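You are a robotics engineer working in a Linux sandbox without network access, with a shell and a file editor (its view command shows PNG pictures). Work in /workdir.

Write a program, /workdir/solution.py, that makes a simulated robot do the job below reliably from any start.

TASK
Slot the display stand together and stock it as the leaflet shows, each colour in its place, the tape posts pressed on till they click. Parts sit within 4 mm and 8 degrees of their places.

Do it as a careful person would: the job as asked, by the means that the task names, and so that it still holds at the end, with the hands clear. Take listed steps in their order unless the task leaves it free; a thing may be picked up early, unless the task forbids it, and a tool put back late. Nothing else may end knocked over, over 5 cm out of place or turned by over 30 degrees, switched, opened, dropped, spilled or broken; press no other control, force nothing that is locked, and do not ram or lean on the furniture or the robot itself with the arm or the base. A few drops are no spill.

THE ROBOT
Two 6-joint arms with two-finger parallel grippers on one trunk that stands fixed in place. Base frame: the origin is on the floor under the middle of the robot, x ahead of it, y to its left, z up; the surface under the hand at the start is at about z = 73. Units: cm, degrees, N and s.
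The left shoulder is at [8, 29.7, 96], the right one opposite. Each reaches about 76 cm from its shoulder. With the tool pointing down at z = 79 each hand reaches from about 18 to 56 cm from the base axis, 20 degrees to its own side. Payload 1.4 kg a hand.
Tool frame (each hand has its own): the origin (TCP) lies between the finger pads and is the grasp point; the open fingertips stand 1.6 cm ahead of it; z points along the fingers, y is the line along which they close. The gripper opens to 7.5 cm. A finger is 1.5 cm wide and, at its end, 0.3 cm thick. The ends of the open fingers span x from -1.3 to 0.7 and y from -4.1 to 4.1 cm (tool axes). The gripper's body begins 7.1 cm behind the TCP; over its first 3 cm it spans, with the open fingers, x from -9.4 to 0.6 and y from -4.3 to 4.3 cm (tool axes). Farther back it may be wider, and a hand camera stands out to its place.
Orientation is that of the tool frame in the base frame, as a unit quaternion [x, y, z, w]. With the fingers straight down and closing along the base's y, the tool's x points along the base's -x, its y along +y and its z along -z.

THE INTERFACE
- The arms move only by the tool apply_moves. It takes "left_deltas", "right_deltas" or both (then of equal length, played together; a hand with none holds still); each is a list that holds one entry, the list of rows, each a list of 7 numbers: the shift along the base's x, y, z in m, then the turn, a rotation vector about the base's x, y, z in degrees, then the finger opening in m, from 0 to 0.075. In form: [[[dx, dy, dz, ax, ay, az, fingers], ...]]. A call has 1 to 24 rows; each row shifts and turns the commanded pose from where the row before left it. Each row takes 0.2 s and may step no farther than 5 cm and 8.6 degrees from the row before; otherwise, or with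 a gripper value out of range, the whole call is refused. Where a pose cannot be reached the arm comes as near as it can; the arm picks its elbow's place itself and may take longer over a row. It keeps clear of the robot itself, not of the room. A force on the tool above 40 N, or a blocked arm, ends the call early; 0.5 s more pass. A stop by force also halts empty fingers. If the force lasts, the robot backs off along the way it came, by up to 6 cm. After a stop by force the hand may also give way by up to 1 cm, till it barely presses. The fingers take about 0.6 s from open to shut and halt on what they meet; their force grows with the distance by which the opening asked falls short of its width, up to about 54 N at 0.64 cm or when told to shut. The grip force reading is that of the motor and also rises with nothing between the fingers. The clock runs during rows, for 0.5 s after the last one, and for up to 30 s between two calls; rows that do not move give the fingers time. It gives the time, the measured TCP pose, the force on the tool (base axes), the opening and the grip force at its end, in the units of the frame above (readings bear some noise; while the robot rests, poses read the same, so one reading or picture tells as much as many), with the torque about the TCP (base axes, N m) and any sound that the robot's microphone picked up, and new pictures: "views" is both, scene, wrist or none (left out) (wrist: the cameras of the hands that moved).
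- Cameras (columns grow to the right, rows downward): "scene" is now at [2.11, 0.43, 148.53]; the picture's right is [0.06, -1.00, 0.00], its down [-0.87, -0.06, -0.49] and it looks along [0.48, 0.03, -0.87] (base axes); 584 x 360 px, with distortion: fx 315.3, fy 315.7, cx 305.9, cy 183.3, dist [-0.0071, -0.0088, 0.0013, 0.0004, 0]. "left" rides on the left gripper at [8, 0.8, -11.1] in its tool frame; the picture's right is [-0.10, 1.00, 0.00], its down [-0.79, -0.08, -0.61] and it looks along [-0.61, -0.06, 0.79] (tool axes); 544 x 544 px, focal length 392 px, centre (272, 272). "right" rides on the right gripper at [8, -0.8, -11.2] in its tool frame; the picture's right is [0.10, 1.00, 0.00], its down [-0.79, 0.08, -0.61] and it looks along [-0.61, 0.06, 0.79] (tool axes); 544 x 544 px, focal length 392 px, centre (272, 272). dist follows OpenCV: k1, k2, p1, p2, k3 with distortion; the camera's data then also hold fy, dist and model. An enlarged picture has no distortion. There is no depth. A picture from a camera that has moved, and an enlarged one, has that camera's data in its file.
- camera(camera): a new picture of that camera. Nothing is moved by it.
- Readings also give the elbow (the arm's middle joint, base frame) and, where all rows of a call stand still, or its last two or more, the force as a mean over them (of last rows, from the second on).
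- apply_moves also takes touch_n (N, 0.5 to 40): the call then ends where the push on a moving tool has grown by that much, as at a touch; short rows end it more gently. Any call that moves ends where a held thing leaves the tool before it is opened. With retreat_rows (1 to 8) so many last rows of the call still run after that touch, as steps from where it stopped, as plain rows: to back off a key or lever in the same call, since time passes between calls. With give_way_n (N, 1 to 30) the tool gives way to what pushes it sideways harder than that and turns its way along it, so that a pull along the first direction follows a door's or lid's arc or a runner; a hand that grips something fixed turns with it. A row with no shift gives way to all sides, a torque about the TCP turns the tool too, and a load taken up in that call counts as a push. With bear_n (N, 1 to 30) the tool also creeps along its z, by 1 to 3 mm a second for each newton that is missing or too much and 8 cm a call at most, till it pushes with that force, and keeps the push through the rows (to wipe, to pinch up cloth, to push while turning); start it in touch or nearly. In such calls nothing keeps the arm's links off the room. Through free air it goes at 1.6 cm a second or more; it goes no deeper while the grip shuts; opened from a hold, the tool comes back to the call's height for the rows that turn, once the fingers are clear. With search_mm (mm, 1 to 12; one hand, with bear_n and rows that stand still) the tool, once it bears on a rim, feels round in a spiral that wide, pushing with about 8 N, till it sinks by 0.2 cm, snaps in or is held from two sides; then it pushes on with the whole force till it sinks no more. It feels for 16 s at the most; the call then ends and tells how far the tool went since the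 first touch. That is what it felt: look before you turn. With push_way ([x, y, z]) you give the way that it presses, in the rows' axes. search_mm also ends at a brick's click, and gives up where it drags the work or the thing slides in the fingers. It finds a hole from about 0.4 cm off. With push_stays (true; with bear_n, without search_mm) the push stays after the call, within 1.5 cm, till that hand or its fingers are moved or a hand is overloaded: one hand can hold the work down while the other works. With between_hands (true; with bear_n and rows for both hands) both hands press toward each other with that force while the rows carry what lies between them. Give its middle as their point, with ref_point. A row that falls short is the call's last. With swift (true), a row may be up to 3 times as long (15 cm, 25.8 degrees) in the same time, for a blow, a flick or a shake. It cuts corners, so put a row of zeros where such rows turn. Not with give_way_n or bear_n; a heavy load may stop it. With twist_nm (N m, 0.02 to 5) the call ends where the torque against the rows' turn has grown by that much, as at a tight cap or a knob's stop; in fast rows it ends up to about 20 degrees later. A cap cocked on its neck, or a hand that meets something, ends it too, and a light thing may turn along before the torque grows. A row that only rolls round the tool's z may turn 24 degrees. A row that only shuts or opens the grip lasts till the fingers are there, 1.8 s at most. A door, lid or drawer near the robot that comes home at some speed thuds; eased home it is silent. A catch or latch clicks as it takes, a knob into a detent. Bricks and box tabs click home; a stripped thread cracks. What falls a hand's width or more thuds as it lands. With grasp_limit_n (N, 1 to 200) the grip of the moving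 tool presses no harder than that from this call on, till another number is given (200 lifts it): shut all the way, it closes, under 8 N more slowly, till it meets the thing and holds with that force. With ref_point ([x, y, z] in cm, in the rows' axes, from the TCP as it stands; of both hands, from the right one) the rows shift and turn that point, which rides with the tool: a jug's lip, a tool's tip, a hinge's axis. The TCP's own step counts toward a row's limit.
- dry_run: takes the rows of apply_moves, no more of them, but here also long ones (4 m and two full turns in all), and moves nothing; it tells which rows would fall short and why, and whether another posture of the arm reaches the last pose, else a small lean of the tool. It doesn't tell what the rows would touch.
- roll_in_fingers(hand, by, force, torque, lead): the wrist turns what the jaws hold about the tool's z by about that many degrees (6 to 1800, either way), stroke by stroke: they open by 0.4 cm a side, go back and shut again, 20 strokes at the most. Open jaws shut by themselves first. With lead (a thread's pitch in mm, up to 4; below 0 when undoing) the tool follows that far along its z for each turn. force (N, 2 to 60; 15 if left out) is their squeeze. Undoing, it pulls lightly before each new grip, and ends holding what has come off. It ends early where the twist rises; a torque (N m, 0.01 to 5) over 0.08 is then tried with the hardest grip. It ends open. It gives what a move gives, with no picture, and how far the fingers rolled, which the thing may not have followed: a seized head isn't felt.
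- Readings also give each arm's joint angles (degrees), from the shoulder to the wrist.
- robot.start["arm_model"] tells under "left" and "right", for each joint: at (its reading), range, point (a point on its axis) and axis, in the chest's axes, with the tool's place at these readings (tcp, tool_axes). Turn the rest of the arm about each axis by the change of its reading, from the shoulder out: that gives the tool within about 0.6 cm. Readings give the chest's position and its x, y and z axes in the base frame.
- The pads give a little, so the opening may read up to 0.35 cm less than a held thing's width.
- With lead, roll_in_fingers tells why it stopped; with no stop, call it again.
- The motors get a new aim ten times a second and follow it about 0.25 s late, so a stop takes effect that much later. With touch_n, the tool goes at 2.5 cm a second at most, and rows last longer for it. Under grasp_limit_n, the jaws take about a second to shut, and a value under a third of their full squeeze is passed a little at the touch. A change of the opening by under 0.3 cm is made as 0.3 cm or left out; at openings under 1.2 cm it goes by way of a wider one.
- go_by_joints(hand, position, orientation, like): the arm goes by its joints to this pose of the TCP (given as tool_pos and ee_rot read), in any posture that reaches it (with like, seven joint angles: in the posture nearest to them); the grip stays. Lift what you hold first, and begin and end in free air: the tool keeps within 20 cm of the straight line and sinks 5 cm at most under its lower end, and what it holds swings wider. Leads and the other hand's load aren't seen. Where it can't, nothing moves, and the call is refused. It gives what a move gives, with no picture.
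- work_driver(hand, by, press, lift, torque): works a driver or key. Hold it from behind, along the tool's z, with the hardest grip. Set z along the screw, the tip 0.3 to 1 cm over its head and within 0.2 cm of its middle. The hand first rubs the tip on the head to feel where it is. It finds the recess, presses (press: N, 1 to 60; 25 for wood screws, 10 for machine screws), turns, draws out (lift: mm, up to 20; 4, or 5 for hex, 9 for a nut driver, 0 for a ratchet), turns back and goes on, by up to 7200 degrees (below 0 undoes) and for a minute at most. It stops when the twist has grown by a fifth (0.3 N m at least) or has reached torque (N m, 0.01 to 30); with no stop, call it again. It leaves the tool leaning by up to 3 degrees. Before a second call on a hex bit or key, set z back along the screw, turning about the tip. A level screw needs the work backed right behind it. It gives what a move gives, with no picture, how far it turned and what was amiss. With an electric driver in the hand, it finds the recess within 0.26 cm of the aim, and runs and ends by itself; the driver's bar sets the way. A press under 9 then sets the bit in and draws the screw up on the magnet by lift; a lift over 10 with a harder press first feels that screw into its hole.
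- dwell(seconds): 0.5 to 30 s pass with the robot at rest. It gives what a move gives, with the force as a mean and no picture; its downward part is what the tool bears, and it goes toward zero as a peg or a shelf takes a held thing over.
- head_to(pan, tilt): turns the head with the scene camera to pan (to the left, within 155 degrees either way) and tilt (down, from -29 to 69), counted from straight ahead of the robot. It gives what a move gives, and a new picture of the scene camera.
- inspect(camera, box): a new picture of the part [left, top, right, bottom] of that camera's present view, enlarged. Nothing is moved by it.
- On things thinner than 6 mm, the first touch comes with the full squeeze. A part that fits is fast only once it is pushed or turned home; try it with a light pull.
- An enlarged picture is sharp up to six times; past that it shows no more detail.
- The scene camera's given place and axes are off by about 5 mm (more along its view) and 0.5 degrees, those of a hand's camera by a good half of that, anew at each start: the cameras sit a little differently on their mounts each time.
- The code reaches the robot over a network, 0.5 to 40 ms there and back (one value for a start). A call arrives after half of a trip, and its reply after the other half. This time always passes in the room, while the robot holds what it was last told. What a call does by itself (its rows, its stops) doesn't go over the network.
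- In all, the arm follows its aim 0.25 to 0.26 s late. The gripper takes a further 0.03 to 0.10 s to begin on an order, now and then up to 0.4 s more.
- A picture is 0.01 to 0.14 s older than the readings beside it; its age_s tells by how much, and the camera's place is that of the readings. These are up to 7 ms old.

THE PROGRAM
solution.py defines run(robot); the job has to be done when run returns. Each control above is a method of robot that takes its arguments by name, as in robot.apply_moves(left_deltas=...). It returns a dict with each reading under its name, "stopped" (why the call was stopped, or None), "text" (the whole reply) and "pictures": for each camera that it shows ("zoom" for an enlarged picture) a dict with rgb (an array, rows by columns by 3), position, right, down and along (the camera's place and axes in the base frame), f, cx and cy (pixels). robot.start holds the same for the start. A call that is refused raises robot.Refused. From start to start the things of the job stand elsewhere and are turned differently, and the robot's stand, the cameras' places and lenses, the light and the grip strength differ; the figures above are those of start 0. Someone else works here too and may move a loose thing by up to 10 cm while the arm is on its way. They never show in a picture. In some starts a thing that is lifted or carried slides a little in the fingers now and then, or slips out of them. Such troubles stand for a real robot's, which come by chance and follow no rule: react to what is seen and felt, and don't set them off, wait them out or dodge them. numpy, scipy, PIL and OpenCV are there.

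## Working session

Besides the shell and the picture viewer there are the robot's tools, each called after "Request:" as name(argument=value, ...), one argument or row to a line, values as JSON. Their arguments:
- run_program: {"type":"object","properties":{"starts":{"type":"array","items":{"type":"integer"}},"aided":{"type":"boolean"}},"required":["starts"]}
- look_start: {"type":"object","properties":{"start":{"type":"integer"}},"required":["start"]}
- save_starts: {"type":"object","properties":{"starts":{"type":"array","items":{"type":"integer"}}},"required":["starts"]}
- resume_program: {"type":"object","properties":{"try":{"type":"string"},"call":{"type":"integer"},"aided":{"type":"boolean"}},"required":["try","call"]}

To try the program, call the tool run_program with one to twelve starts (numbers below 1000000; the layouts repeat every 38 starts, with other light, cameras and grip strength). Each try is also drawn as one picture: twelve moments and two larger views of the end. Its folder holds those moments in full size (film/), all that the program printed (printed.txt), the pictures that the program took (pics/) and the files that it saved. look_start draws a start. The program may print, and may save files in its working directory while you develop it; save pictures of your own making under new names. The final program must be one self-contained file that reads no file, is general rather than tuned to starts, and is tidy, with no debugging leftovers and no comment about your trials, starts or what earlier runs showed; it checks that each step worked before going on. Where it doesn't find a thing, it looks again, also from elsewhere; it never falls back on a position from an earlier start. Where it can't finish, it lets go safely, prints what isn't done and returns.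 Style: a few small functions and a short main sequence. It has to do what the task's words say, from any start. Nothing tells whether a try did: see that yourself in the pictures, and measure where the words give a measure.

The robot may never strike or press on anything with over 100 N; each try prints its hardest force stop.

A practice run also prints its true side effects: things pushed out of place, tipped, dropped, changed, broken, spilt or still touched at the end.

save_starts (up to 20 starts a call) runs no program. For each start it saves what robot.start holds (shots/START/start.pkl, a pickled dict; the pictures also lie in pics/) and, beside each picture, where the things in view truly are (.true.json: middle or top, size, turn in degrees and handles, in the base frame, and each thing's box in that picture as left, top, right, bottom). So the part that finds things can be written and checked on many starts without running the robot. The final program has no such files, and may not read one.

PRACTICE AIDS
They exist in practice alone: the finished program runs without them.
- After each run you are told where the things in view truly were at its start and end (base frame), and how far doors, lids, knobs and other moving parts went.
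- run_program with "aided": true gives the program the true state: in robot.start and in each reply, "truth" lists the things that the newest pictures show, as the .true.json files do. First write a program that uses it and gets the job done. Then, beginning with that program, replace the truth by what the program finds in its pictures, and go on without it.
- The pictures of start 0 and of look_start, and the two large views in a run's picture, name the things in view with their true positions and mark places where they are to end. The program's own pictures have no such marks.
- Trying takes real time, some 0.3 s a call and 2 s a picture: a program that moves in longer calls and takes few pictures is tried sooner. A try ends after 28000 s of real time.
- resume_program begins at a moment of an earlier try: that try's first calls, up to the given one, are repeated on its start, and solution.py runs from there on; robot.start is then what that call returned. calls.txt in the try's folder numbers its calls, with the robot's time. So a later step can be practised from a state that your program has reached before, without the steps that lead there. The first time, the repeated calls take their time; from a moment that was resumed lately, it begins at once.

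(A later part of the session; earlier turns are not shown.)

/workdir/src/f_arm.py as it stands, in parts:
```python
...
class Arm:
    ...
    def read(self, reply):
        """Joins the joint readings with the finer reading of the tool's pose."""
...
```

```bash
cd /workdir && cat src/g_room.py src/h_bench.py src/i_plan.py
```

```text
# ---------------------------------------------------------------- keeping clear

FINGER_BALLS = np.array([(0.4, 1.45, 0.15), (-0.8, 1.45, 0.15), (0.3, 0.1, 0.26), (-0.8, 0.1, 0.26), (-1.9, 0.1, 0.26),
                         (0.15, -1.3, 0.4), (-1.4, -1.3, 0.4), (-2.9, -1.3, 0.4), (-0.3, -2.8, 0.8), (-2, -2.8, 0.8),
                         (-3.8, -2.8, 0.8), (-0.8, -4.8, 1.3), (-3, -4.8, 1.3), (-5.4, -5, 1.3), (-8, -6.2, 1.3)])
BODY_BALLS = np.array([(x, y, -8.3, 2.0) for x in (-1.4, -4.4, -7.4) for y in (-2.6, 0, 2.6)]
                      + [(-4.4, 0, -12, 3.5), (-4.4, 0, -16.6, 3.8), (1.5, 0, -12.3, 1.5), (4.5, 0, -12.3, 1.3),
                         (8.3, 0, -12.2, 2.6)])


def arm_balls(side, q, width):
    """Balls (x, y, z, radius) that fill the forearm and the hand."""
    T, joints, _ = chain(side, q)
    x, z, radius = FINGER_BALLS.T
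    hand = np.concatenate([np.c_[x, s * (width / 2 + radius), z, radius] for s in (-1, 1)] + [BODY_BALLS])
    links = np.r_[np.linspace(joints[2], joints[3], 5), joints[4:5]]
    return np.r_[np.c_[apply(T, hand[:, :3]), hand[:, 3]], np.c_[links, np.full(len(links), 4.5)]]


def off_robot(balls):
    """The least gap between these balls and the robot's deck and shoulder columns."""
    x, y, z = balls[:, 0], abs(balls[:, 1]), balls[:, 2]
    gaps = [np.linalg.norm(out.clip(0), axis=1) + out.max(1).clip(max=0) - balls[:, 3]
            for out in (np.c_[x - 17, y - 44, z - 85.7], np.c_[np.hypot(x - 6, y - 30) - 6.5, z - 112])]
    return np.min(gaps)


class Room:
    """Distances to bodies, to balls and to the clutter, a list of (map of distances over GRID, height)."""

    def __init__(self, bodies, clutter, balls=()):
        solids = [(inv(T), np.array(box[0]), np.array(box[1]), False) for shape, T in bodies for box in shape.boxes]
        solids += [(inv(T), np.array([x - r, y - r, low]), np.array([x + r, y + r, high]), True)
                   for shape, T in bodies for x, y, r, low, high in shape.rounds]
        into, low, high, self.round = map(np.array, zip(*solids))
        self.turn, self.shift, self.half = into[:, :3, :3], into[:, :3, 3] - (low + high) / 2, (high - low) / 2
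        self.clutter, self.balls = clutter, balls

    def distances(self, points):
        if len(points) > 1000:
            return np.concatenate([self.distances(some) for some in np.array_split(points, len(points) // 500)])
        local = points @ self.turn.transpose(0, 2, 1) + self.shift[:, None]
        out = abs(local) - self.half[:, None]
        out[self.round, :, :2] = 0.707 * (np.linalg.norm(local[self.round, :, :2], axis=2) - self.half[self.round, :1])[..., None]
        nearest = (np.linalg.norm(out.clip(0), axis=2) + out.max(2).clip(max=0)).min(0)
        cell = tuple(np.rint((points[:, :2] - GRID[0, 0]) / CELL).astype(int).clip(0, np.array(GRID.shape[:2]) - 1).T)
        for distance, top in self.clutter:
            nearest = np.minimum(nearest, np.hypot(distance[cell], (points[:, 2] - top).clip(0)))
        if len(self.balls):
            nearest = np.minimum(nearest, (cdist(points, self.balls[:, :3]) - self.balls[:, 3]).min(1))
        return nearest

    def clearance(self, side, q, width, carried=None):
        """The least gap between the room and the arm with the points (tool axes) that it carries."""
        balls = arm_balls(side, q, width)
        free = min((balls[:, 2] - balls[:, 3])[balls[:, 3] > 0.5].min() - TABLE, off_robot(balls[:-6]))
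        if carried is not None:
            balls = np.r_[balls, np.c_[apply(chain(side, q)[0], carried), np.zeros(len(carried))]]
        return min(free, (self.distances(balls[:, :3]) - balls[:, 3]).min())


def leg(side, a, b, step):
    """Joint angles on the way from a to b, about step (cm) apart."""
    count = int(max(np.linalg.norm(jacobian(side, (a + b) / 2)[:3] @ (b - a)), 0.4 * abs(b - a).max()) / step) + 1
    return np.linspace(a, b, count + 1)[1:]


def waypoints(side, start, goal):
    """Postures that a way may lead through: above both ends, drawn back from them, and scattered between them."""
    poses = []
    for T in (chain(side, start)[0], chain(side, goal)[0]):
        back = unit(np.r_[[6, 30 * side] - T[:2, 3], 0])
        poses += [shifted(T, up * Z + pull * back) for up, pull in itertools.product((1.5, 4, 8, 13), (0, 3, 7, 15))]
    for share in RNG.uniform(-0.2, 1.2, 120).clip(0, 1):
        poses.append(shifted(chain(side, start + share * (goal - start))[0], RNG.uniform([-16, -14, 0], [6, 14, 20])))
    return [q for q, spare in (joints_for(side, T) for T in poses) if spare > 3]


def route(arm, start, goal, room):
    """The corners of a short way, in joint angles, that keeps clear of the room; None if none was found."""
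    carried = apply(arm.hold, arm.held.shape.rows[::3, 0]) if arm.held else None
    ends = [(chain(arm.side, q)[0][:3, 3], room.clearance(arm.side, q, arm.width, carried)) for q in (start, goal)]

    def shortfall(postures):
        worst = 0.0
        for q in postures:
            T = chain(arm.side, q)[0]
            wanted = min(3.0, *(free + 0.25 * np.linalg.norm(T[:3, 3] - p) for p, free in ends))
            low = 0 if carried is None else TABLE + 1 - apply(T, carried)[:, 2].min()
            if (worst := max(worst, low, wanted - room.clearance(arm.side, q, arm.width, carried))) > 2:
                return np.inf
        return worst

    nodes = np.array([start, goal] + [q for q in waypoints(arm.side, start, goal) if shortfall([q]) < 0.5])
    places = np.array([chain(arm.side, q)[0][:3, 3] for q in nodes])
    cost = 5 + np.maximum(np.linalg.norm(places[:, None] - places, axis=2), 0.4 * abs(nodes[:, None] - nodes).max(2))
    known = np.full(cost.shape, -1.0)
    for count in itertools.count():
        costs, before = dijkstra(np.where((known < 0) & (count > 1500), np.inf, cost + 60 * known.clip(0)), False, 1, True)
        if costs[0] == np.inf:
            return None
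        way = [0]
        while way[-1] != 1:
            way.append(before[way[-1]])
        if (known[way[:-1], way[1:]] >= 0).all():
            return list(nodes[way[1:]])
        for a, b in zip(way, way[1:]):
            if known[a, b] < 0:
                known[a, b] = known[b, a] = shortfall(RNG.permutation(leg(arm.side, nodes[a], nodes[b], 2.0)))
# ---------------------------------------------------------------- the bench: what stands where

class Bench:
    """All places are kept in the frame of the scene camera, which is levelled on the base and then stays still."""

    def __init__(self, robot):
        self.robot, self.kit = robot, make_kit()
        self.base, self.header = self.kit[0], self.kit[-1]
        self.rack = Part("rack", block_shape((105, 120, 112), 9, 7.5, 0, 3), 180)
        self.left, self.right = self.arms = Arm(robot, 1), Arm(robot, -1)
        for arm in self.arms:
            arm.jump(arm.home())
        picture = robot.head_to(pan=0, tilt=56)["pictures"]["scene"]
        self.gain = mat_gain(from_above([View(picture)], TABLE))
        self.eye, self.size = View(picture, self.gain), np.array(picture["rgb"].shape[1::-1])
        self.clutter, self.mat = [], None

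    def parts(self, *kinds):
        return [part for part in self.kit if part.kind in kinds]

    def placed(self):
        """All that stands somewhere."""
        return [part for part in self.kit + [self.rack] if part.T is not None and not self.holder(part)]

    def bodies(self, without=()):
        return [part.body() for part in self.placed() if part not in without]

    def room(self, without=()):
        return Room(self.bodies(without), self.clutter)

    def other(self, arm):
        return self.right if arm is self.left else self.left

    def holder(self, part):
        return next((arm for arm in self.arms if arm.held is part), None)

    def room_for(self, arm):
        """The room with the other arm in it."""
        other = self.other(arm)
        return Room(self.bodies() + other.load(), self.clutter, arm_balls(other.side, other.q, other.width) + [0, 0, 0, 2.5])

    def photograph(self, points, zoom):
        """Enlarged pictures of the scene camera that show all these points."""
        pixels, size, views = self.eye.pixels(np.array(points, float)).clip(0, self.size), self.size // zoom, []
        low = np.minimum(pixels.min(0), pixels.mean(0) - size / 2).clip(0, self.size - size)
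        high = np.maximum(pixels.max(0), low + size)
        count = np.ceil((high - low - 8) / (size - 8) - 1e-6).astype(int)
        for left in np.linspace(low[0], high[0] - size[0], count[0]):
            for top in np.linspace(low[1], high[1] - size[1], count[1]):
                box = [int(left), int(top), int(left + size[0]), int(top + size[1])]
                views.append(View(self.robot.inspect(camera="scene", box=box)["pictures"]["zoom"], self.gain))
                views[-1].T = self.eye.T
        return views

    def glance(self, point):
        """One enlarged picture round a point, with the arms masked."""
        view = self.photograph([point], 4)[0]
        for ball in np.concatenate([arm_balls(arm.side, arm.q, arm.width) for arm in self.arms]):
            view.cover(ball[:3] + corners(-np.ones(3), np.ones(3)) * 0.8 * ball[3], 4)
        return view

    def whole_table(self):
        return self.photograph([(x, y, z) for x, z in ((18, 73), (84, 73), (84, 94)) for y in (-58, 48)], 3)

    def level(self, views):
        seen = locate(views, [self.base.body()], self.base.T[:3, 3], doubt(0.7, 0.7))[0].motion() @ self.base.T
        self.base.T = level_pose(seen, TABLE)
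        self.eye.T = self.base.T @ inv(seen) @ self.eye.T
        for view in views:
            view.T = self.eye.T

    def survey(self):
        """Finds the whole kit as it lies at the start."""
        views = self.whole_table()
        for part in self.kit + [self.rack]:
            part.T = None
        self.base.T = find(views, self.base, [], bare_mat(views)[1])
        if self.base.T is None:
            return False
        self.base.seated = True
        self.level(views)
        bare, self.mat = bare_mat(views)
        for part in self.parts("shelf") + [self.header] + self.parts("stamp", "jar", "roll", "post")[::-1]:
            part.T = find(views, part, self.placed(), self.mat)
            if part is self.header and part.T is not None:
                self.find_rack(views)
        if any(part.T is None for part in self.kit):
            return False
        for post, T in zip(self.parts("post"), sorted((post.T for post in self.parts("post")), key=lambda T: -T[1, 3])):
            post.T = T
        self.map_clutter(bare)
        return True

    def find_rack(self, views):
        self.rack.T = self.header.T @ pose((0.4, 5, -0.6))
        for side, y in zip(self.parts("side"), (5, 10)):
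            side.T = self.header.T @ pose((0, y, 0))
        for side in self.parts("side"):
            play, match = locate(views, [side.body()], side.T[:3, 3], doubt([0.5, 0.3, 0], [1, 0, 0.5]), self.bodies([side]))
            side.T = play.motion() @ side.T if match > 0.45 else None

    def map_clutter(self, bare):
        """Maps what covers the mat without belonging to the kit: low things, and the leaflet at the back."""
        strange = cv2.erode(self.mat, np.ones((5, 5))) * (1 - bare)
        for part in self.placed():
            shade = [self.eye.on_level(pixel, TABLE)[:2] for pixel in
                     self.eye.pixels(apply(part.T, corners(part.low - 0.4, part.high + 0.4)))]
            cv2.fillConvexPoly(strange, cv2.convexHull(((shade - GRID[0, 0]) / CELL)[:, ::-1].astype(np.int32)), 0)
        strange = cv2.morphologyEx(strange, cv2.MORPH_OPEN, np.ones((5, 5)))
        behind = (GRID[..., 0] > self.base.T[0, 3] + 10).astype(np.uint8)
        self.clutter = [(CELL * cv2.distanceTransform(1 - cells, cv2.DIST_L2, 5), top)
                        for cells, top in ((strange, TABLE + 10.5), (strange * behind, TABLE + 32))]

    def travel(self, arm, T):
        """Takes the hand through free air to T."""
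        if not arm.synced:
            arm.jump(chain(arm.side, arm.q)[0])
        arm.local = np.eye(4)
        goal, ends = arm.joints(T), [joints_for(arm.side, end)[0] for end in (arm.hand(), T)]
        if not (way := route(arm, *ends, self.room_for(arm)) or route(arm, *ends, self.room_for(arm))):
            raise Trouble("no free way")
        for corner in way[:-1]:
            arm.follow(leg(arm.side, arm.q, arm.joints(chain(arm.side, corner)[0]), 2.5), learn=False)
        arm.follow(leg(arm.side, arm.q, goal, 2.5))

    def park(self, arm):
        if np.linalg.norm(arm.hand()[:3, 3] - arm.home()[:3, 3]) > 6:
            self.travel(arm, arm.home())
            arm.synced = False

    def calibrate(self, arm):
        """Lets the hand camera see its fingertips, and then the table from several places."""
        for azimuth, lean in ((20, 62), (0, 70), (-20, 66), (40, 50)):
            self.travel(arm, pose([36, (30 + azimuth / 4) * arm.side, 103], pointing(azimuth * arm.side, lean)))
            if arm.find_fingertips():
                break
        seen, middle = 0, self.base.T[:3, 3]
        for azimuth, back, lean in ((20, 20, 12), (45, 24, 20), (-5, 22, 18), (30, 28, 25), (10, 14, 10)):
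            spot = middle * [1, 1, 0] + [0, 6 * arm.side, 94] - rot(Z, -azimuth * arm.side) @ X * back
            T = pose(spot, pointing(-azimuth * arm.side, lean))
            if seen < 3 and joints_for(arm.side, T)[1] > 5 and self.room().clearance(arm.side, arm.joints(T), 7.5) > 3:
                self.travel(arm, T)
                if not seen:
                    arm.gain = 1.0
                    arm.gain = mat_gain(arm.view().rgb)
                seen += arm.sight([arm.view()], self.bodies())
        self.park(arm)
        return seen > 0
# ---------------------------------------------------------------- choosing grasps and places

GRIPS = {"base": [(-4.8, 10.92, 0.75), (-4.8, -10.92, 0.75)], "side": [(0.5, 0, 4.6), (0.5, 0, 5.9)], "shelf": [(0, 0, 0.05)],
         "header": [(0, 0, 3.6), (-3, 0, 3.6), (-6, 0, 3.6)], "post": [(0, 0, 0.6)], "roll": [(0, 0, 0.25)],
         "jar": [(0, 0, 1.6)], "stamp": [(0, 0, 0.95)]}
SMALL, UPRIGHT = ("post", "roll", "jar", "stamp"), ("side", "header")


def grasp_at(low_tip, lean):
    """The tool's pose with the fingers' ends at this point, their lower corner at its height."""
    R = pointing(0, lean)
    return pose(low_tip + 0.7 * np.sin(np.radians(lean)) * Z - R @ FINGER_END, R)


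def turns(part):
    return [pose(R=rot(Z, angle)) for angle in range(0, 360, part.period or 15)]


def ease(arm, T, rise, width, room):
    """1 for a tool pose that is well in reach and clear of the room, below 0 for one that can't be had."""
    q, spare = joints_for(arm.side, T)
    spare = min(spare, joints_for(arm.side, shifted(T, rise * Z))[1]) - 3
    if spare < 0:
        return spare / 25
    return min(1, spare / 25, room.clearance(arm.side, q, width) / 0.9) + spare / 500


class Plan:
    """The best way for one of the arms to take a part from start and to put it at goal."""

    def __init__(self, arms, part, start, goal, room_start, room_goal):
        self.worth, rise = -np.inf, 5 if part.kind == "header" else 3.5
        for arm, tip, lean in itertools.product(arms, GRIPS[part.kind], range(20 if part.kind == "side" else 10, 70, 5)):
            grasp, ends = grasp_at(tip, lean), []
            for T, spare, room in ((goal, 0.7, room_goal), (start, 1.5, room_start)):
                if not ends or ends[0][0] > self.worth:
                    ends.append(max(((ease(arm, T @ turn @ grasp, rise, part.width + spare, room), index)
                                     for index, turn in enumerate(turns(part)))))
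            cost = lean / (120 if part.kind == "post" else 250) + abs(tip[0]) / 80
            worth = min(ends)[0] + (0.1 * max(ends)[0] - min(cost, 0.7 * min(ends)[0]) - cost / 20) * (min(ends)[0] > 0)
            if len(ends) == 2 and worth > self.worth:
                self.worth, self.arm, self.grasp = worth, arm, grasp
                self.turn_goal, self.turn_start = (turns(part)[index] for _, index in ends)

    def balls(self, T):
        """The arm as it takes the part at T."""
        return arm_balls(self.arm.side, joints_for(self.arm.side, T @ self.turn_start @ self.grasp)[0], 4)


def plan_ahead(bench, part, start, site):
    """The plan for the part once its turn has come, with the base at site."""
    number = bench.kit.index(part)
    bodies = [(other.shape, site @ other.seat) for other in bench.kit[:number]]
    bodies += [other.body() for other in bench.kit[number + 1:] + [bench.rack]
               if other.T is not None and (part.kind in SMALL or other.kind not in SMALL)]
    room = Room(bodies, bench.clutter)
    return Plan(bench.arms, part, start, site @ part.seat, room, room)


def base_track(start, end, corner):
    """Poses of the base on its way, straight or first toward the robot and then sideways."""
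    stops = [start] + [shifted(start, X * (end[0, 3] - start[0, 3]))] * corner + [end]
    return [twist(gap(A, B) * share, A[:3, 3]) @ A for A, B in zip(stops, stops[1:])
            for share in np.linspace(0, 1, int(np.linalg.norm(gap(A, B))) + 2)[1:]]


def site_worth(bench, site, least=-np.inf):
    """How well the arms can fit the big parts with the base at site; the count stops once it is under least."""
    worth = 0.4
    for part in (bench.header, bench.kit[5], bench.kit[1], bench.kit[2]):
        if worth > least:
            worth = min(worth, plan_ahead(bench, part, part.T, site).worth)
    return worth


def choose_track(bench):
    """Where to draw the base so that the arms can fit all the big parts, with little to clear away."""
    start, rim = bench.base.T, bench.base.shape.rows[:, 0] * [1, 1, 0] + 0.5 * Z
    room, small = bench.room([bench.base] + bench.parts(*SMALL)), np.array([part.T[:3, 3] for part in bench.placed() if part.kind in SMALL])
    wanted = min(1.8, room.distances(apply(start, rim)).min() - 0.3)
    edge = GRID[..., 0][bench.mat[:, len(GRID[0]) // 2] > 0].min()
    options = [(0.0, [start])]
    for x, y, yaw, corner in itertools.product(np.arange(36, 50, 1.5), range(-12, 13, 2), (-5, 0, 5, 10), (0, 1)):
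        track = base_track(start, pose((x, y, TABLE), rot(Z, yaw)), corner)
        overhang = edge - apply(track[-1], rim)[:, 0].min()
        if overhang < 3.5 and room.distances(np.concatenate([apply(T, rim[::3]) for T in track[::-2]])).min() > wanted:
            crossed = np.any([(abs(apply(inv(T), small)[:, :2]) < [13.3, 15.3]).all(1) for T in track[::-2]], 0).sum()
            options.append((0.08 + 0.02 * crossed + 0.05 * max(overhang, 0) + abs(yaw) / 300 + 0.01 * corner, track))
    best, chosen = -np.inf, None
    for cost, track in sorted(options, key=lambda option: option[0]):
        worth = site_worth(bench, track[-1], best + cost) - cost
        if worth > best:
            best, chosen = worth, track
    return chosen


def lane(bench, track):
    """The room that the base and the arms take up on the table before the small parts have their turn."""
    balls = [plan_ahead(bench, part, part.T, track[-1]).balls(part.T) for part in bench.parts("side", "shelf") if not part.seated]
    if len(track) > 1:
        balls += map(plan_ahead(bench, bench.base, track[0], track[-1]).balls, track[::-2])
    return Room([(bench.base.shape, T) for T in track[::-2]], [], np.concatenate(balls) if balls else ())


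def elbow_room(part, spots, room):
    """The gap that the part would have round it at each of the spots."""
    return np.minimum(room.distances(spots + 0.5 * Z), room.distances(spots + part.high[2] * Z)) - part.high[0]


def plan_aside(bench, part, site, lane):
    """A plan that brings a small part to a free spot from which it can be fitted later, and that spot."""
    room = bench.room([part])
    inside = (CELL * cv2.distanceTransform(bench.mat, cv2.DIST_L2, 5) > part.high[0] + 1.3) & (abs(GRID[..., 1]) < 48)
    spots = np.insert(GRID[::2, ::2][inside[::2, ::2]], 2, TABLE, axis=1)
    free = np.minimum(elbow_room(part, spots, room), elbow_room(part, spots, lane) - 0.5)
    away = spots - site[:3, 3]
    cost = 30 * (2.4 - free).clip(0) - abs(away[:, 1]) + 3 * (away[:, 0] - 2).clip(0)
    cost = np.where(free > 1.5, cost + 0.7 * np.linalg.norm(spots - part.T[:3, 3], axis=1), np.inf)
    best = -0.1, None, None
    for _ in range(40):
        if best[0] > 0.2 or cost.min() == np.inf:
            break
        spot = pose(spots[cost.argmin()], site[:3, :3])
        cost[np.linalg.norm(spots - spot[:3, 3], axis=1) < 3] = np.inf
        worth = plan_ahead(bench, part, spot, site).worth
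        if worth > best[0]:
            plan = Plan(bench.arms, part, part.T, spot, room, room)
            best = max(best, (min(worth, plan.worth), plan, spot), key=lambda option: option[0])
    if best[1] is None:
        raise Trouble(f"no free spot for the {part.name}")
    return best[1:]


def next_to_clear(bench, site, lane):
    """A small part that lies in the lane, or where it couldn't be taken later; the one that is easiest to get at."""
    found = [part for part in bench.placed() if part.kind in SMALL and (
        elbow_room(part, part.T[None, :3, 3], lane)[0] < 1.6 or not part.cleared and plan_ahead(bench, part, part.T, site).worth < 0.1)]
    return max(found, key=lambda part: elbow_room(part, part.T[None, :3, 3], bench.room([part]))[0], default=None)
```

```bash
cd /workdir && cat src/j_pick.py src/k_fit_in.py 
```

```text
# ---------------------------------------------------------------- taking and letting go

def outline(part, T):
    return apply(T, corners(part.low, part.high))


def drawn_back(part, T):
    """From a grasp at T, the pose in which the fingers are clear of the part."""
    if part.kind == "side":
        return shifted(T @ pose((0, 0, -8)), 1.5 * Z)
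    return shifted(T, (part.high[2] - GRIPS[part.kind][0][2] + 1.6) * Z)


def look_at(bench, arm, part):
    """Makes sure, with the hand camera, that a loose part is where it is thought to be."""
    views = [arm.view()]
    slack = 1 if arm.sight(views, bench.bodies()) else 2.5
    sigma = doubt(np.array([0.3, 0.3, 0.06]) * slack, [0, 0, (3 if part.kind in SMALL else 1) * bool(part.period)])
    play, match = locate(views, [part.body()], part.middle(), sigma, bench.bodies([part]))
    if match < 0.45:
        raise Trouble(f"the {part.name} isn't where it was")
    part.T = play.motion() @ part.T


def pick(bench, part, plan, spot=None):
    """Takes a part up. While it is held, its T is the place where it would be put down: spot, or where it lay."""
    arm, width = plan.arm, part.width
    bench.park(bench.other(arm))
    arm.opening = width + 1.5
    bench.travel(arm, drawn_back(part, part.T @ plan.turn_start @ plan.grasp))
    look_at(bench, arm, part)
    grasp = part.T @ plan.turn_start @ plan.grasp
    arm.reach(drawn_back(part, grasp))
    arm.reach(grasp)
    arm.grip(0)
    if abs(arm.width - width + 0.1) > 0.35:
        raise Trouble(f"missed the {part.name}")
    arm.held, arm.meant = part, inv(plan.turn_goal @ plan.grasp)
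    arm.hold = arm.clamped(inv(arm.hand()) @ grasp @ arm.meant)
    part.T = part.T @ plan.turn_start @ inv(plan.turn_goal) if spot is None else spot
    arm.go(shifted(arm.hand(), 5 * Z), 0.5)


def let_go(bench, arm):
    part = arm.held
    part.T = arm.hand() @ arm.hold
    with contextlib.suppress(Trouble):
        arm.push(arm.hand(), rows=3)
    arm.held = None
    arm.grip(part.width + (0.8 if part.kind in SMALL else 3 if part.kind in UPRIGHT else 1.5))
    arm.go(drawn_back(part, arm.hand()), 0.5, learn=False)


def set_down(bench, arm):
    """Puts the held part at its place on the table."""
    part, spot = arm.held, arm.held.T
    T = spot @ inv(arm.hold)
    bench.travel(arm, shifted(T, 4.5 * Z))
    arm.sight([arm.view()], bench.bodies())
    arm.reach(shifted(T, (3 if part.kind in UPRIGHT else 1) * Z), 0.3)
    arm.push(shifted(T, -0.2 * Z), [(spot[:3, 3], -1.5 * Z)])
    let_go(bench, arm)
    part.T = level_pose(part.T, spot[2, 3])


def set_aside(bench, part, site, lane):
    if not bench.holder(part) and part.T is not None:
        plan, spot = plan_aside(bench, part, site, lane)
        pick(bench, part, plan, spot)
    if bench.holder(part):
        set_down(bench, bench.holder(part))
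        part.cleared = True


def pinch_base(bench, plan):
    """Sets one finger into a slot and pinches the strip beside it."""
    arm, base, outward = plan.arm, bench.base, np.sign(plan.grasp[1, 3]) * Y
    for attempt in range(5):
        arm.opening = 3.2
        bench.travel(arm, shifted(base.T @ plan.grasp, 3.5 * Z))
        look_at(bench, arm, base)
        T = base.T @ shifted(plan.grasp, outward * (arm.width / 2 - 1.22 + 0.04 * attempt * RNG.normal()))
        rim, tip = shifted(T, 1.05 * Z), FINGER_END - outward * arm.width / 2
        arm.poise(rim, tip, base.T[:3, :2] / [0.2, 0.04])
        arm.dip(rim, tip, 0.9)
        arm.push(T, [(apply(T, tip), -1.5 * Z)])
        arm.grip(0)
        if abs(arm.width - base.width + 0.1) < 0.3:
            return
        arm.go(shifted(arm.hand(), 2.5 * Z), 0.5, learn=False)
    raise Trouble("can't get hold of the base")


def draw_base(bench, track):
    base, plan = bench.base, plan_ahead(bench, bench.base, track[0], track[-1])
    arm = plan.arm
    pinch_base(bench, plan)
    hold = inv(arm.hand()) @ base.T
    try:
        for first in range(0, len(track), 6):
            arm.follow(np.array([arm.joints(T @ inv(hold)) for T in track[first:first + 6]]), learn=False)
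        goal = track[-1] @ inv(hold)
        for _ in range(3):
            goal = twist(0.9 * gap(arm.hand(), track[-1] @ inv(hold)) * [1, 1, 0, 0, 0, 1], goal[:3, 3]) @ goal
            arm.go(goal, learn=False)
        arm.push(arm.hand())
    finally:
        base.T = level_pose(arm.hand() @ hold, TABLE)
        arm.grip(base.width + 0.4)
        arm.go(shifted(arm.hand(), 3.5 * Z), 0.5, learn=False)
# ---------------------------------------------------------------- fitting a part in its place

def watching_pose(bench, watcher, target, facing):
    """Where the free hand's camera sees the target well, as nearly as may be along the azimuth facing."""
    room, options = bench.room_for(watcher), []
    for azimuth, slope, distance in itertools.product(range(-90, 91, 10), (42, 52, 62), (23, 27, 31, 36)):
        R = pointing(azimuth, slope - 17)
        eye = target - distance * pointing(azimuth, slope)[:, 2]
        cost = abs(azimuth - facing) / 25 + abs(slope - 52) / 20 + distance / 8
        options.append((cost, pose(eye - R @ watcher.mount[:3, 3], R)))
    for cost, T in sorted(options, key=lambda option: option[0]):
        q, spare = joints_for(watcher.side, T)
        hidden = DECK.hides((T @ watcher.mount)[:3, 3], target[None] - [2, 0, 2])[0]
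        if spare > 6 and not hidden and room.clearance(watcher.side, q, 7.5) > 3.5:
            return T
    raise Trouble("no place to watch from")


def mates(bench, part):
    """The points at which a part joins the stand, each with the part that takes it."""
    right, left, white, pink, yellow = bench.kit[1:6]
    if part.kind == "side":
        return [(-6.8 * X, bench.base), (6.8 * X, bench.base)]
    if part.kind in ("shelf", "header"):
        return [(apply(inv(part.seat), side.seat[:3, 3]) * X, side) for side in (right, left)]
    if part.kind == "roll":
        return [(0 * X, bench.parts("post")[bench.parts("roll").index(part)])]
    return [(0 * X, {"post": yellow, "jar": pink, "stamp": white}[part.kind])]


def stand_in_play(bench, scale=1):
    """The stand's parts as bodies for a fit, each with the plays that its joints leave it."""
    bodies, axes = {}, np.kron(np.eye(2), bench.base.T[:3, :3])
    for part in bench.parts("base", "side", "shelf", "post"):
        if part.seated:
            T, plays = bench.base.T @ part.seat, []
            if part.kind == "side":
                plays = [Play(apply(T, 0.6 * Z), axes @ doubt([0.06, 0.03, 0.07 * scale], [2, 0.5 * scale, 0.15]), part.T @ inv(T))]
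            if part.kind == "shelf":
                sigma = doubt([0.05 + 0.008 * scale * part.seat[2, 3], 0.04 * part.seat[2, 3], 0.07 * scale], [0.3, 0.5 * scale, 0.3])
                plays = [Play(T[:3, 3], axes @ sigma, part.T @ inv(T))]
            if part.kind == "post":
                plays = bodies[bench.kit[5]][2]
            bodies[part] = (part.shape, T, plays)
    return bodies


# for each kind: the heights over its seat at which it meets the stand, the tilt that lets its first point lead, how far
# behind its seat it is best set down, and how closely the first point has to be aimed along and across the base
JOINTS = {"side": ((1.26,), 2.5, 0, (0.1, 0.02)), "shelf": ((1.0,), 1.2, -0.12, (0.07, 0.02)),
          "header": ((3.8, 2.0), 0.8, 0.3, (0.1, 0.03)), "post": ((1.0,), 0, 0, (0.03, 0.03)),
          "roll": ((2.8,), 0, 0, (0.03, 0.03)), "jar": ((0.6,), 0, 0, (0.04, 0.04)), "stamp": ((0.6,), 0, 0, (0.035, 0.035))}


class Joining:
    """Works the held part into its seat, by what the two hand cameras show."""

    def __init__(self, bench, arm):
        self.bench, self.arm, self.part, self.cameras = bench, arm, arm.held, (bench.other(arm), arm)
        self.points, self.hosts = zip(*mates(bench, self.part)[::-arm.side if self.part.kind != "side" else 1])
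        self.rims, self.tilt, self.behind, self.within = JOINTS[self.part.kind]
        self.axes = bench.base.T[:3, :3]

    def targets(self):
        return np.array([apply(host.T @ inv(host.seat) @ self.part.seat, p) for p, host in zip(self.points, self.hosts)])

    def places(self):
        return apply(self.arm.hand() @ self.arm.hold, self.points)

    def hand_for(self, over):
        """The hand's pose with the first point that far over the rim; a shelf keeps off the steps behind it."""
        T, targets = self.bench.base.T @ self.part.seat, self.targets()
        T = shifted(T, targets[0] - apply(T, self.points[0]))
        shift = self.axes @ [self.behind - 0.35 * over * (self.part.kind == "shelf"), 0, self.rims[0] + over]
        return twist(np.r_[shift, self.tilt * unit(np.cross(targets[-1] - targets[0], Z))], targets[0]) @ T @ inv(self.arm.hold)

    def pictures(self):
        """Views of the watching hand, of the holding hand and, for a big part, of the scene camera."""
        small, views = self.part.kind in SMALL, []
        for camera in self.cameras:
            views.append(camera.view(self.targets() + corners([-4] * 3, [4] * 3) if small else None))
            self.arm.mask(views[-1])
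        return views if small else views + [self.bench.glance(apply(self.arm.hand() @ self.arm.hold, self.part.high * Z / 2))]

    def lay_on(self, views, scale, turned):
        """Fits the stand, the hands and the held part to the views. Gives the match and a function that adopts the fit."""
        arm, bench, stand = self.arm, self.bench, stand_in_play(self.bench, scale)
        read = [camera.hand() @ inv(camera.local) for camera in self.cameras]
        hands = [Play(T[:3, 3], camera.doubt(0.2 * scale), camera.hand() @ inv(T)) for camera, T in zip(self.cameras, read)]
        lying = read[1] @ twist(np.r_[0, 0, 0, turned * Y], FINGER_END) @ arm.clamped(arm.hold)
        sigma = doubt([0.15 * scale ** 1.5, 0.05, 0.15 * scale ** 1.5], [0.8, 1.5 * scale, 0.8])
        hold = Play(read[1][:3, 3], np.kron(np.eye(2), read[1][:3, :3]) @ sigma)
        slid = Play(bench.base.T[:3, 3], resting_doubt(bench.base, 0.15 * scale, 0.4 * scale))
        joints = [plays[0] for host, (_, _, plays) in stand.items() if host.kind in ("side", "shelf")]
        eyes = [(T @ camera.mount, [hand]) for T, camera, hand in zip(read, self.cameras, hands)] + [(bench.eye.T, [slid])]
        fit = Fit([(view, *eye) for view, eye in zip(views, eyes)], [(self.part.shape, lying, [hold, hands[1]]), *stand.values()],
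                  [hands[0], slid, *joints, hands[1], hold], [other.body() for other in bench.placed() if other not in stand])

        def adopt():
            for camera, T, hand in zip(self.cameras, read, hands):
                camera.local = inv(T) @ hand.motion() @ T
            for host, (_, T, plays) in stand.items():
                host.T = moved(T, plays)
            arm.hold = inv(read[1]) @ hold.motion() @ lying
        return min(fit.match(0) + (0.25 if self.part.kind in SMALL else 0.1), fit.match(*range(1, len(stand) + 1))), adopt

    def gauge(self):
        """Measures how far each point is from its seat; the search widens if the part has slid in the fingers."""
        views, best = self.pictures(), (0.55, None)
        for scale, turned in ((1, 0), (3, 0), (3, 10), (3, -10), (3, 22), (3, -22)):
            match, adopt = self.lay_on(views, scale, turned)
            best = (match + 0.05, adopt) if match > best[0] else best
            if best[0] > 0.75:
                break
        if not best[1]:
            raise Trouble(f"can't see the {self.part.name} over the stand")
        best[1]()
        return self.places() - self.targets()

    def aim(self, offset, tries=16):
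        """Poises the first point just over the rim of its seat, shifted by offset."""
        self.arm.poise(shifted(self.hand_for(0), offset), apply(self.arm.hold, self.points[0]), self.axes[:, :2] / self.within, tries)

    def dip(self):
        """Dips past one rim after the other, as long as nothing holds the part up."""
        for rim in self.rims:
            self.arm.dip(self.hand_for(rim - self.rims[0]), apply(self.arm.hold, self.points[0]), 0.5 + 0.3 * (rim > self.rims[-1]))
            if (self.places() - self.targets())[:, 2].max() > rim - 0.25:
                break

    def bear_down(self, errors, sideways):
        """Presses on the points that are still high, and sways them with that force, more toward their seats than away."""
        places, heights = self.places(), errors[:, 2]
        rims = np.array([max([rim for rim in self.rims if rim < height + 0.15], default=0) for height in heights])
        free = (rims > 0) & (heights > rims + 0.12)
        levels = np.where(rims < rims.max(), rims.max() - 0.5, np.where(free, rims - 0.4, heights))
        levels = levels if rims.any() else heights - (1.3 * heights).clip(0, 1.3)
        goals = self.targets() if rims.any() else apply(self.bench.base.T @ self.part.seat, self.points)
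        goals = goals + np.outer(levels.clip(levels.max() - 0.8), Z) + np.outer(free, self.behind * self.axes[:, 0])
        turn = np.degrees(np.cross(unit(places[-1] - places[0]), unit(goals[-1] - goals[0])))
        led = [rims.argmax()] if rims.any() else slice(None)
        T = twist(np.r_[(goals - places)[led].mean(0), turn], places[led].mean(0)) @ self.arm.hand()
        high = heights > heights.max() - 0.25
        toward = (errors[high].mean(0) * [-5, -5, 0]).clip(-0.5, 0.5)
        across = 0.15 if self.part.kind == "header" else 1
        ways = [self.axes @ (([0.8 * np.sin(a * 2 / 3), np.sin(a), 0] + toward @ self.axes) * [1, across, 0])
                for a in np.radians(np.arange(0, 1080, 45))]
        sway = [[(point, way * sideways / high.sum()) for point in places[high]] for way in ways if sideways]
        press = 1.0 if not sideways and free.all() else 2.5
        press = press if high.all() else min(press, 1.5 if self.part.kind == "side" else 1.0)
        press = 0.6 if self.part.kind == "header" and rims.any() else press
        self.arm.push(T, [(point, -press * Z / high.sum()) for point in places[high]], sway=sway)

    def press_till_click(self):
        for _ in range(3):
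            with contextlib.suppress(Trouble):
                for force in range(7, 35, 3):
                    if not self.arm.clicked:
                        self.arm.push(self.arm.hand(), [(self.places()[0], -force * Z)])
        return self.arm.clicked

    def work_in(self):
        """Bears down for as long as the part sinks, and sways it where it sticks."""
        errors, sideways = self.gauge(), 0.0
        while sideways < 2.7 and np.linalg.norm(errors[:, :2], axis=1).min() < 0.45 + 2 * abs(self.behind):
            self.bear_down(errors, sideways)
            before, errors = errors, self.gauge()
            if self.part.kind == "post" and errors[0, 2] < self.rims[0] - 0.2:
                return self.press_till_click()
            if errors[:, 2].max() < (0.3 if sideways else 0.18) and abs(errors[:, :2]).max() < 0.3:
                return True
            sideways = 0.0 if errors[:, 2].max() < before[:, 2].max() - 0.15 else max(1.4, sideways + 0.6)
            if sideways and errors[:, 2].max() > self.rims[-1] + 0.8:
                break
        return False


def fit_in(bench, arm):
    part, joining, watcher = arm.held, Joining(bench, arm), bench.other(arm)
    bench.travel(arm, joining.hand_for(2))
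    facing = -(70 if part.kind == "side" else 60 if part.kind in SMALL else 15) * watcher.side + 20 * part.tries * RNG.normal()
    part.tries += 1
    bench.travel(watcher, watching_pose(bench, watcher, joining.targets().mean(0) + joining.rims[0] * Z, facing))
    joining.gauge()
    arm.clicked = False
    for attempt in range(8):
        offset = RNG.normal(size=3) * [1, 1, 0] * 0.02 * attempt
        arm.go(joining.hand_for(1), 0.4, learn=False)
        joining.aim(offset, 2)
        joining.gauge()
        joining.aim(offset)
        joining.dip()
        if joining.work_in():
            return
    raise Trouble(f"the {part.name} won't go in")
```

```bash
cd /workdir && cat src/l_check.py src/m_main.py; cat sol_chain.py hooks.py build.py st.py
```

```text
# ---------------------------------------------------------------- looking round between the steps

def refit_stand(bench, views):
    """Follows the stand, which may have slid, with all that it carries."""
    best = 0.45, None
    for shift, turn in ((0.7, 3), (0.7, 3), (2, 6), (4, 10)):
        stand = stand_in_play(bench)
        whole = Play(bench.base.T[:3, 3], resting_doubt(bench.base, shift, turn))
        joints = [plays[0] for part, (_, _, plays) in stand.items() if part.kind in ("side", "shelf")]
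        fit = Fit([(view, view.T, []) for view in views], [(shape, T, plays + [whole]) for shape, T, plays in stand.values()],
                  [whole, *joints], bench.bodies(stand))
        if fit.match() > best[0]:
            best = fit.match(), {part: moved(T, plays + [whole]) for part, (_, T, plays) in stand.items()}
        if best[0] > 0.7:
            break
        for part in stand:
            part.T = bench.base.T @ part.seat
    for part in best[1] or ():
        part.T = best[1][part]
    return bool(best[1])


def refit_loose(bench, views, part):
    sigma = doubt([0.3, 0.3, 0], [1, 0, 1]) if part.kind in UPRIGHT else resting_doubt(part, 0.4, 4)
    play, match = locate(views, [part.body()], part.T[:3, 3], sigma, bench.bodies([part]))
    part.T = play.motion() @ part.T if match > 0.5 else None


def check_stock(bench, views):
    """Sees whether all that was put on the stand still sits in its place."""
    stock = [part for part in bench.parts("roll", "jar", "stamp", "header") if part.seated]
    for part in stock:
        host = mates(bench, part)[0][1]
        part.T = host.T @ inv(host.seat) @ part.seat
    for part in stock:
        seat = part.T
        refit_loose(bench, views, part)
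        part.seated = part.T is not None and np.linalg.norm(gap(seat, part.T)[:2]) < 0.45


def look_round(bench):
    """Parks the hands, looks whether everything is where it is thought to be, and finds again what isn't."""
    for arm in bench.arms:
        bench.park(arm)
    views = bench.photograph(np.concatenate([outline(part, part.T) for part in bench.placed()]), 3)
    if not refit_stand(bench, views):
        raise Trouble("can't make out the stand")
    for part in bench.placed():
        if not part.seated and part is not bench.rack:
            refit_loose(bench, views, part)
    check_stock(bench, views)
    lost = [part for part in bench.kit if part.T is None]
    views = lost and bench.whole_table()
    for part in lost:
        part.T, part.cleared = find(views, part, bench.placed(), bench.mat), False
# ---------------------------------------------------------------- the job

def back_off(bench):
    """After trouble: notes what has slipped out, and lifts the hands clear of the work."""
    for arm in bench.arms:
        if arm.held and arm.width < 0.5 * arm.held.width:
            arm.held.T, arm.held = None, None
        with contextlib.suppress(Trouble):
            if not arm.held and arm.opening == 0:
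                arm.grip(min(7.5, arm.width + 1))
            if bench.room().clearance(arm.side, arm.q, arm.width) < 4:
                arm.go(shifted(arm.hand(), 4 * Z), 0.5, learn=False)


def persist(bench, step, *args, tries=5):
    """Does a step and looks round; after trouble it backs off, looks round and begins the step again."""
    for count in range(tries):
        try:
            step(bench, *args)
            break
        except Trouble:
            back_off(bench)
            if count == tries - 1:
                raise
        finally:
            look_round(bench)


def make_room(bench):
    """Draws the base into reach, after clearing its way."""
    for enough in (0.2, 0.05, 0.0, -0.1):
        track = [bench.base.T] if site_worth(bench, bench.base.T) > enough else choose_track(bench)
        free = lane(bench, track)
        for _ in range(20):
            if not (part := next_to_clear(bench, track[-1], free)):
                break
            persist(bench, set_aside, part, track[-1], free)
        if len(track) == 1:
            return
        with contextlib.suppress(Trouble):
            persist(bench, draw_base, track, tries=1)


def mount(bench, part):
    """Takes a part and fits it; a grasp with which that has failed twice is given up for a new one."""
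    if bench.holder(part) and part.tries % 2 == 0 and part.kind not in UPRIGHT:
        set_down(bench, bench.holder(part))
    if not bench.holder(part):
        if part.T is None:
            raise Trouble(f"can't find the {part.name}")
        room = bench.room([part])
        pick(bench, part, Plan(bench.arms, part, part.T, bench.base.T @ part.seat, room, room))
    arm = bench.holder(part)
    fit_in(bench, arm)
    part.seated = True
    try:
        bench.park(bench.other(arm))
    finally:
        let_go(bench, arm)


def get_ready(bench):
    if not any(bench.survey() for _ in range(3)):
        raise Trouble("can't find the whole kit")
    for arm in bench.arms:
        bench.calibrate(arm)
    look_round(bench)


def assemble(bench):
    for _ in range(len(bench.kit) + 6):
        if part := next((part for part in bench.kit if not part.seated), None):
            persist(bench, mount, part)


def withdraw(bench):
    """Puts back what a hand still holds, and takes both hands out of the way."""
    for arm in bench.arms:
        with contextlib.suppress(Trouble):
            if arm.held:
                set_down(bench, arm)
            bench.park(arm)


def run(robot):
    bench = Bench(robot)
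    try:
        get_ready(bench)
        make_room(bench)
        assemble(bench)
    except Trouble as trouble:
        print("Stopped:", trouble)
        withdraw(bench)
    left = [part.name for part in bench.kit if not part.seated]
    print("Not done: " + ", ".join(left) if left else "The stand is assembled and stocked.")
exec(compile(open('/workdir/hooks.py').read(),'hooks','exec'))
_run=run
def run(robot):
    try: run2(robot)
    except Exception as e:
        log('! mount CRASH',repr(e));print(traceback.format_exc());raise SystemExit(repr(e)) from None
def run2(robot):
    if not os.path.exists('/workdir/RESUME'): return _run(Spy(robot))
    b=restore(Spy(robot),open('/workdir/RESUME').read().strip())
    if not b.kit[1].seated: make_room(b)
    n=int(open('/workdir/STOP').read()) if os.path.exists('/workdir/STOP') else 99
    for part in b.kit[1:n+1]:
        if not part.seated: persist(b,mount,part)
# development hooks: log + overlay pictures (never part of the final program)
exec(compile(open('/workdir/dev.py').read(),'dev','exec'))
import os,traceback
os.makedirs('fit',exist_ok=True)
TEXT=open('text.txt','w');LOGF=open('log.txt','w');NFIT=[0];T0=time.time();CALLS=[0];SAVE=[True];LAST={}
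def log(*a): print(f'[{CALLS[0]} {time.time()-T0:.0f}s]',*a,file=LOGF,flush=True)
class Spy:
    def __init__(s,r): s.r=r;s.start=r.start;s.Refused=r.Refused
    def __getattr__(s,n):
        def f(**k):
            CALLS[0]+=1;r=getattr(s.r,n)(**k);LAST['r']=r
            print(CALLS[0],n,{a:(np.array(b).round(4).tolist() if 'deltas' in a else b) for a,b in k.items()},'\n',r['text'],file=TEXT,flush=True)
            if r.get('truth'): LAST['truth']=r['truth']
            if r.get('stopped'): log('STOP',n,r['stopped'])
            for l in r['text'].split('\n'):
                if any(w in l for w in('sound','heard','click','thud')): log('SOUND',l)
            return r
        return f
_Fit=Fit
class Fit(_Fit):
    def __init__(s,views,bodies,plays,others=()):
        t=time.time();_Fit.__init__(s,views,bodies,plays,others);who=sys._getframe(1).f_code.co_name
        if who in('locate','lay_on'): who=sys._getframe(2).f_code.co_name
        if who in('find','refit_loose'): return
        NFIT[0]+=1;LAST['fit']=NFIT[0],s
        log(f'  fit{NFIT[0]} {who} {time.time()-t:.1f}s m={s.match():.2f} m0={s.match(0):.2f} n={len(s.hits)}',*[p.doubt@p.state for p in plays])
        if SAVE[0] and views:
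            ims=[draw(v,[(a,moved(T,p)) for a,T,p in bodies],others) for v,_,_ in views]
            if who=='gauge': ims=[np.pad(i,((0,544-len(i)),(0,0),(0,0))) for i in ims]
            elif len(ims)>2: ims=sorted(ims,key=lambda i:-(i==(0,255,255)).all(2).sum())[:2]
            Image.fromarray(np.hstack(ims)).save(f'fit/{NFIT[0]:03d}.jpg',quality=88)
        if who=='gauge' and os.path.exists('/workdir/KEEP'):
            j=sys._getframe(2).f_locals['self']
            pickle.dump(([{k:(x.clip(0,255).astype(np.uint8) if k=='rgb' else x) for k,x in v.__dict__.items() if k!='smooth'} for v,_,_ in views],j.part.name,moved(*bodies[0][1:]),{p.name:p.T for p in j.bench.placed()}),open(f'fit/{NFIT[0]:03d}.pkl','wb'))
def safe(f,*a,**k):
    try: return f(*a,**k)
    except Exception as e: return f'hook error {e!r}'
def traced(owner,name,show=lambda *a,**k:''):
    f=getattr(owner,name) if not isinstance(owner,dict) else owner[name]
    def g(*a,**k):
        log('>',name,*[getattr(x,'name','') for x in a if hasattr(x,'name')])
        try: r=f(*a,**k)
        except Trouble as e: log('!',name,'Trouble',e);raise
        t=safe(show,r,*a,**k)
        if t!='': log('<',name,t)
        return r
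    if isinstance(owner,dict): owner[name]=g
    else: setattr(owner,name,g)
traced(Arm,'find_fingertips',lambda r,a:(r,a.mount[:3,3]))
_route=route
def route(arm,start,goal,room):
    t=time.time();w=_route(arm,start,goal,room);log('  route',arm.name,[chain(arm.side,q)[0][:3,3].round(0).tolist() for q in w or ()],f'{time.time()-t:.1f}s');return w
def showg(r,j):
    P=j.arm.hand()@j.arm.hold;return f"#{LAST['fit'][0]} m{LAST['fit'][1].match():.2f} {r.round(2).tolist()} rot {gap(j.bench.base.T@j.part.seat,P)[3:].round(1)} slid {gap(np.eye(4),j.arm.hold@inv(j.arm.meant))[[0,2,4]].round(1)} "+' '.join(f"{h.name}{gap(j.bench.base.T@h.seat,h.T)[[2,3,4]].round(1)}" for h in set(j.hosts) if h.kind!='base')
def quiet(owner,name,show):
    f=getattr(owner,name)
    def g(*a,**k):
        n=CALLS[0];r=f(*a,**k);log('<',name,CALLS[0]-n,safe(show,r,*a,**k));return r
    setattr(owner,name,g)
quiet(Joining,'gauge',showg)
quiet(Joining,'aim',lambda r,j,*a:(j.places()-j.targets()).round(2).tolist())
quiet(Joining,'bear_down',lambda r,j,e,f:f'F={f:.1f} '+str((j.places()-j.targets()).round(2).tolist()))
quiet(Arm,'reach',lambda r,a,T,*w:gap(a.hand(),T).round(2))
for n in('fit_in','set_aside','draw_base','pinch_base','back_off','mount'): traced(globals(),n)
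traced(globals(),'pick',lambda r,b,p,pl,*a:f'{pl.arm.name} worth {pl.worth:.2f} lean {np.degrees(np.arccos(-pl.grasp[2,2])):.0f} width {pl.arm.width}')
traced(globals(),'choose_track',lambda r,b:f'{r[0][:2,3]}->{r[-1][:2,3]} {yaw_of(r[-1]):.0f}')
_look_round=look_round
def look_round(b):
    old={p:p.T for p in b.kit};was=[p for p in b.kit if p.seated];t=time.time()
    try: _look_round(b)
    except Trouble as e: log('! look_round',e);raise
    safe(lambda:None);checkpoint(b);log('look',f'{time.time()-t:.0f}s',safe(changes,b,old,was))
def changes(b,old,was):
    ch=[f'{p.name} '+('found '+str(p.T[:3,3]) if old[p] is None else str(gap(old[p],p.T)[[0,1,5]].round(1))) for p in b.kit if p.T is not None and not b.holder(p) and (p is b.base or not p.seated) and (old[p] is None or np.linalg.norm(gap(old[p],p.T)[:2])>.25)]
    ch+=[f'OFF {p.name} {g.round(1)}' for p in b.parts('side','shelf') if p.seated for g in [gap(b.base.T@p.seat,p.T)] if abs(g*[1,.3,1,.04,.2,.2]).max()>.2];ch+=[f'LOST {p.name}' for p in b.kit if p.T is None]+[f'UNSEATED {p.name}' for p in was if not p.seated]+[f'stock {max([np.linalg.norm(gap(mates(b,p)[0][1].T@inv(mates(b,p)[0][1].seat)@p.seat,p.T)[:2]) for p in b.kit[9:] if p.seated],default=0):.2f}'];return ' '.join(ch)
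def checkpoint(b):
    st=dict(parts={p.name:(p.T,p.seated,p.cleared) for p in b.kit+[b.rack]},arms=[{k:(v.name if k=='held' and v else v) for k,v in a.__dict__.items() if k!='robot'} for a in b.arms],
            bench={k:v for k,v in b.__dict__.items() if k not in('robot','kit','base','header','rack','left','right','arms','eye')},eye=b.eye.__dict__)
    pickle.dump(st,open(f'ck{CALLS[0]}.pkl','wb'))
def restore(robot,path):
    st=pickle.load(open(path,'rb'));b=Bench.__new__(Bench);b.robot=robot;b.kit=make_kit();b.base,b.header=b.kit[0],b.kit[-1]
    b.rack=Part("rack", block_shape((105, 120, 112), 9, 7.5, 0, 3), 180);b.__dict__.update(st['bench']);b.eye=View.__new__(View);b.eye.__dict__.update(st['eye'])
    for p in b.kit+[b.rack]: p.T,p.seated,p.cleared=(*st['parts'][p.name],False)[:3]
    b.arms=[]
    for d in st['arms']:
        a=Arm.__new__(Arm);a.__dict__.update(d);a.robot=robot;a.sag=d.get('sag',np.zeros(6));a.friction=d.get('friction',FRICTION);a.synced=False;a.clicked=False;a.meant=d.get('meant',a.hold);a.held={p.name:p for p in b.kit}.get(a.held);b.arms.append(a)
    b.left,b.right=b.arms;CALLS[0]=int(path.split('ck')[-1][:-4]);return b
import glob,sys,re
def source(): return '\n\n'.join(open(f).read() for f in sorted(glob.glob('/workdir/src/*.py')))
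if __name__=='__main__':
    s=source()
    if 'dev' in sys.argv:
        d=open('/workdir/dev.py').read();h=open('/workdir/hooks.py').read();c=open('/workdir/sol_chain.py').read()
        s+='\nimport json,glob,pickle,time,sys\nfrom PIL import Image\nnp.set_printoptions(precision=2,suppress=True,linewidth=190)\n'+d[d.index('def draw'):d.index('def rect')]
        s+='\n'.join(h.split('\n')[2:])+'\n'.join(c.split('\n')[1:])
    open('/workdir/solution.py','w').write(s)
import sys,re,glob
# per-run digest: for each mount the calls, dips(aims/2), bear_downs; troubles
for d in sorted(glob.glob(f'/workdir/runs/{sys.argv[1]}_start*')):
    L=open(d+'/log.txt').read().split('\n');out=[];cur=None;na=0
    for l in L:
        m=re.match(r'\[(\d+) (\d+)s\] (.*)',l)
        if not m: continue
        c,t,x=int(m[1]),m[2],m[3]
        if x.startswith('> mount'):
            n=''.join(w[:2] for w in x.split()[2:]);cur=[n,c,0,0];out.append(cur)
        elif x.startswith('> set_aside'): na+=1
        elif x.startswith('> draw_base'): out.append(f'aside{na} draw@{c}')
        elif x.startswith('< aim') and cur: cur[2]+=.5
        elif x.startswith('< bear') and cur: cur[3]+=1
        elif x.startswith(('STOP','! mount','! set','! draw','! look','! rescue')) or 'thud' in x: out.append(f'\n   {c} '+re.sub(r'Trouble |; the commanded.*|apply_moves ','',x)[:110]+'\n  ')
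        elif x.startswith('look') and ('OFF' in x or 'found' in x or 'LOST' in x or 'UNSEA' in x or re.search(r'\[ ?-?[1-9]',x)): out.append(f'\n   {c} '+re.sub(r'\s+',' ',x)[:200]+'\n  ')
    print(d.split('_')[-1],f'{c} calls {t}s:',' '.join(o if isinstance(o,str) else (f'{o[0]}@{o[1]}:{o[2]:.0f}/{o[3]}' if o[2]>1 or o[3]>3 else o[0][:4]) for o in out).replace('\n   \n','\n'))
```

```bash
cd /workdir && rm -f RESUME STOP KEEP && python3 build.py dev && python3 -c "import ast;ast.parse(open('solution.py').read())" && df -h /workdir | tail -1 && du -sh runs
```

```text
/dev/vda        252G   12G   70G  15% /
10G	runs
```

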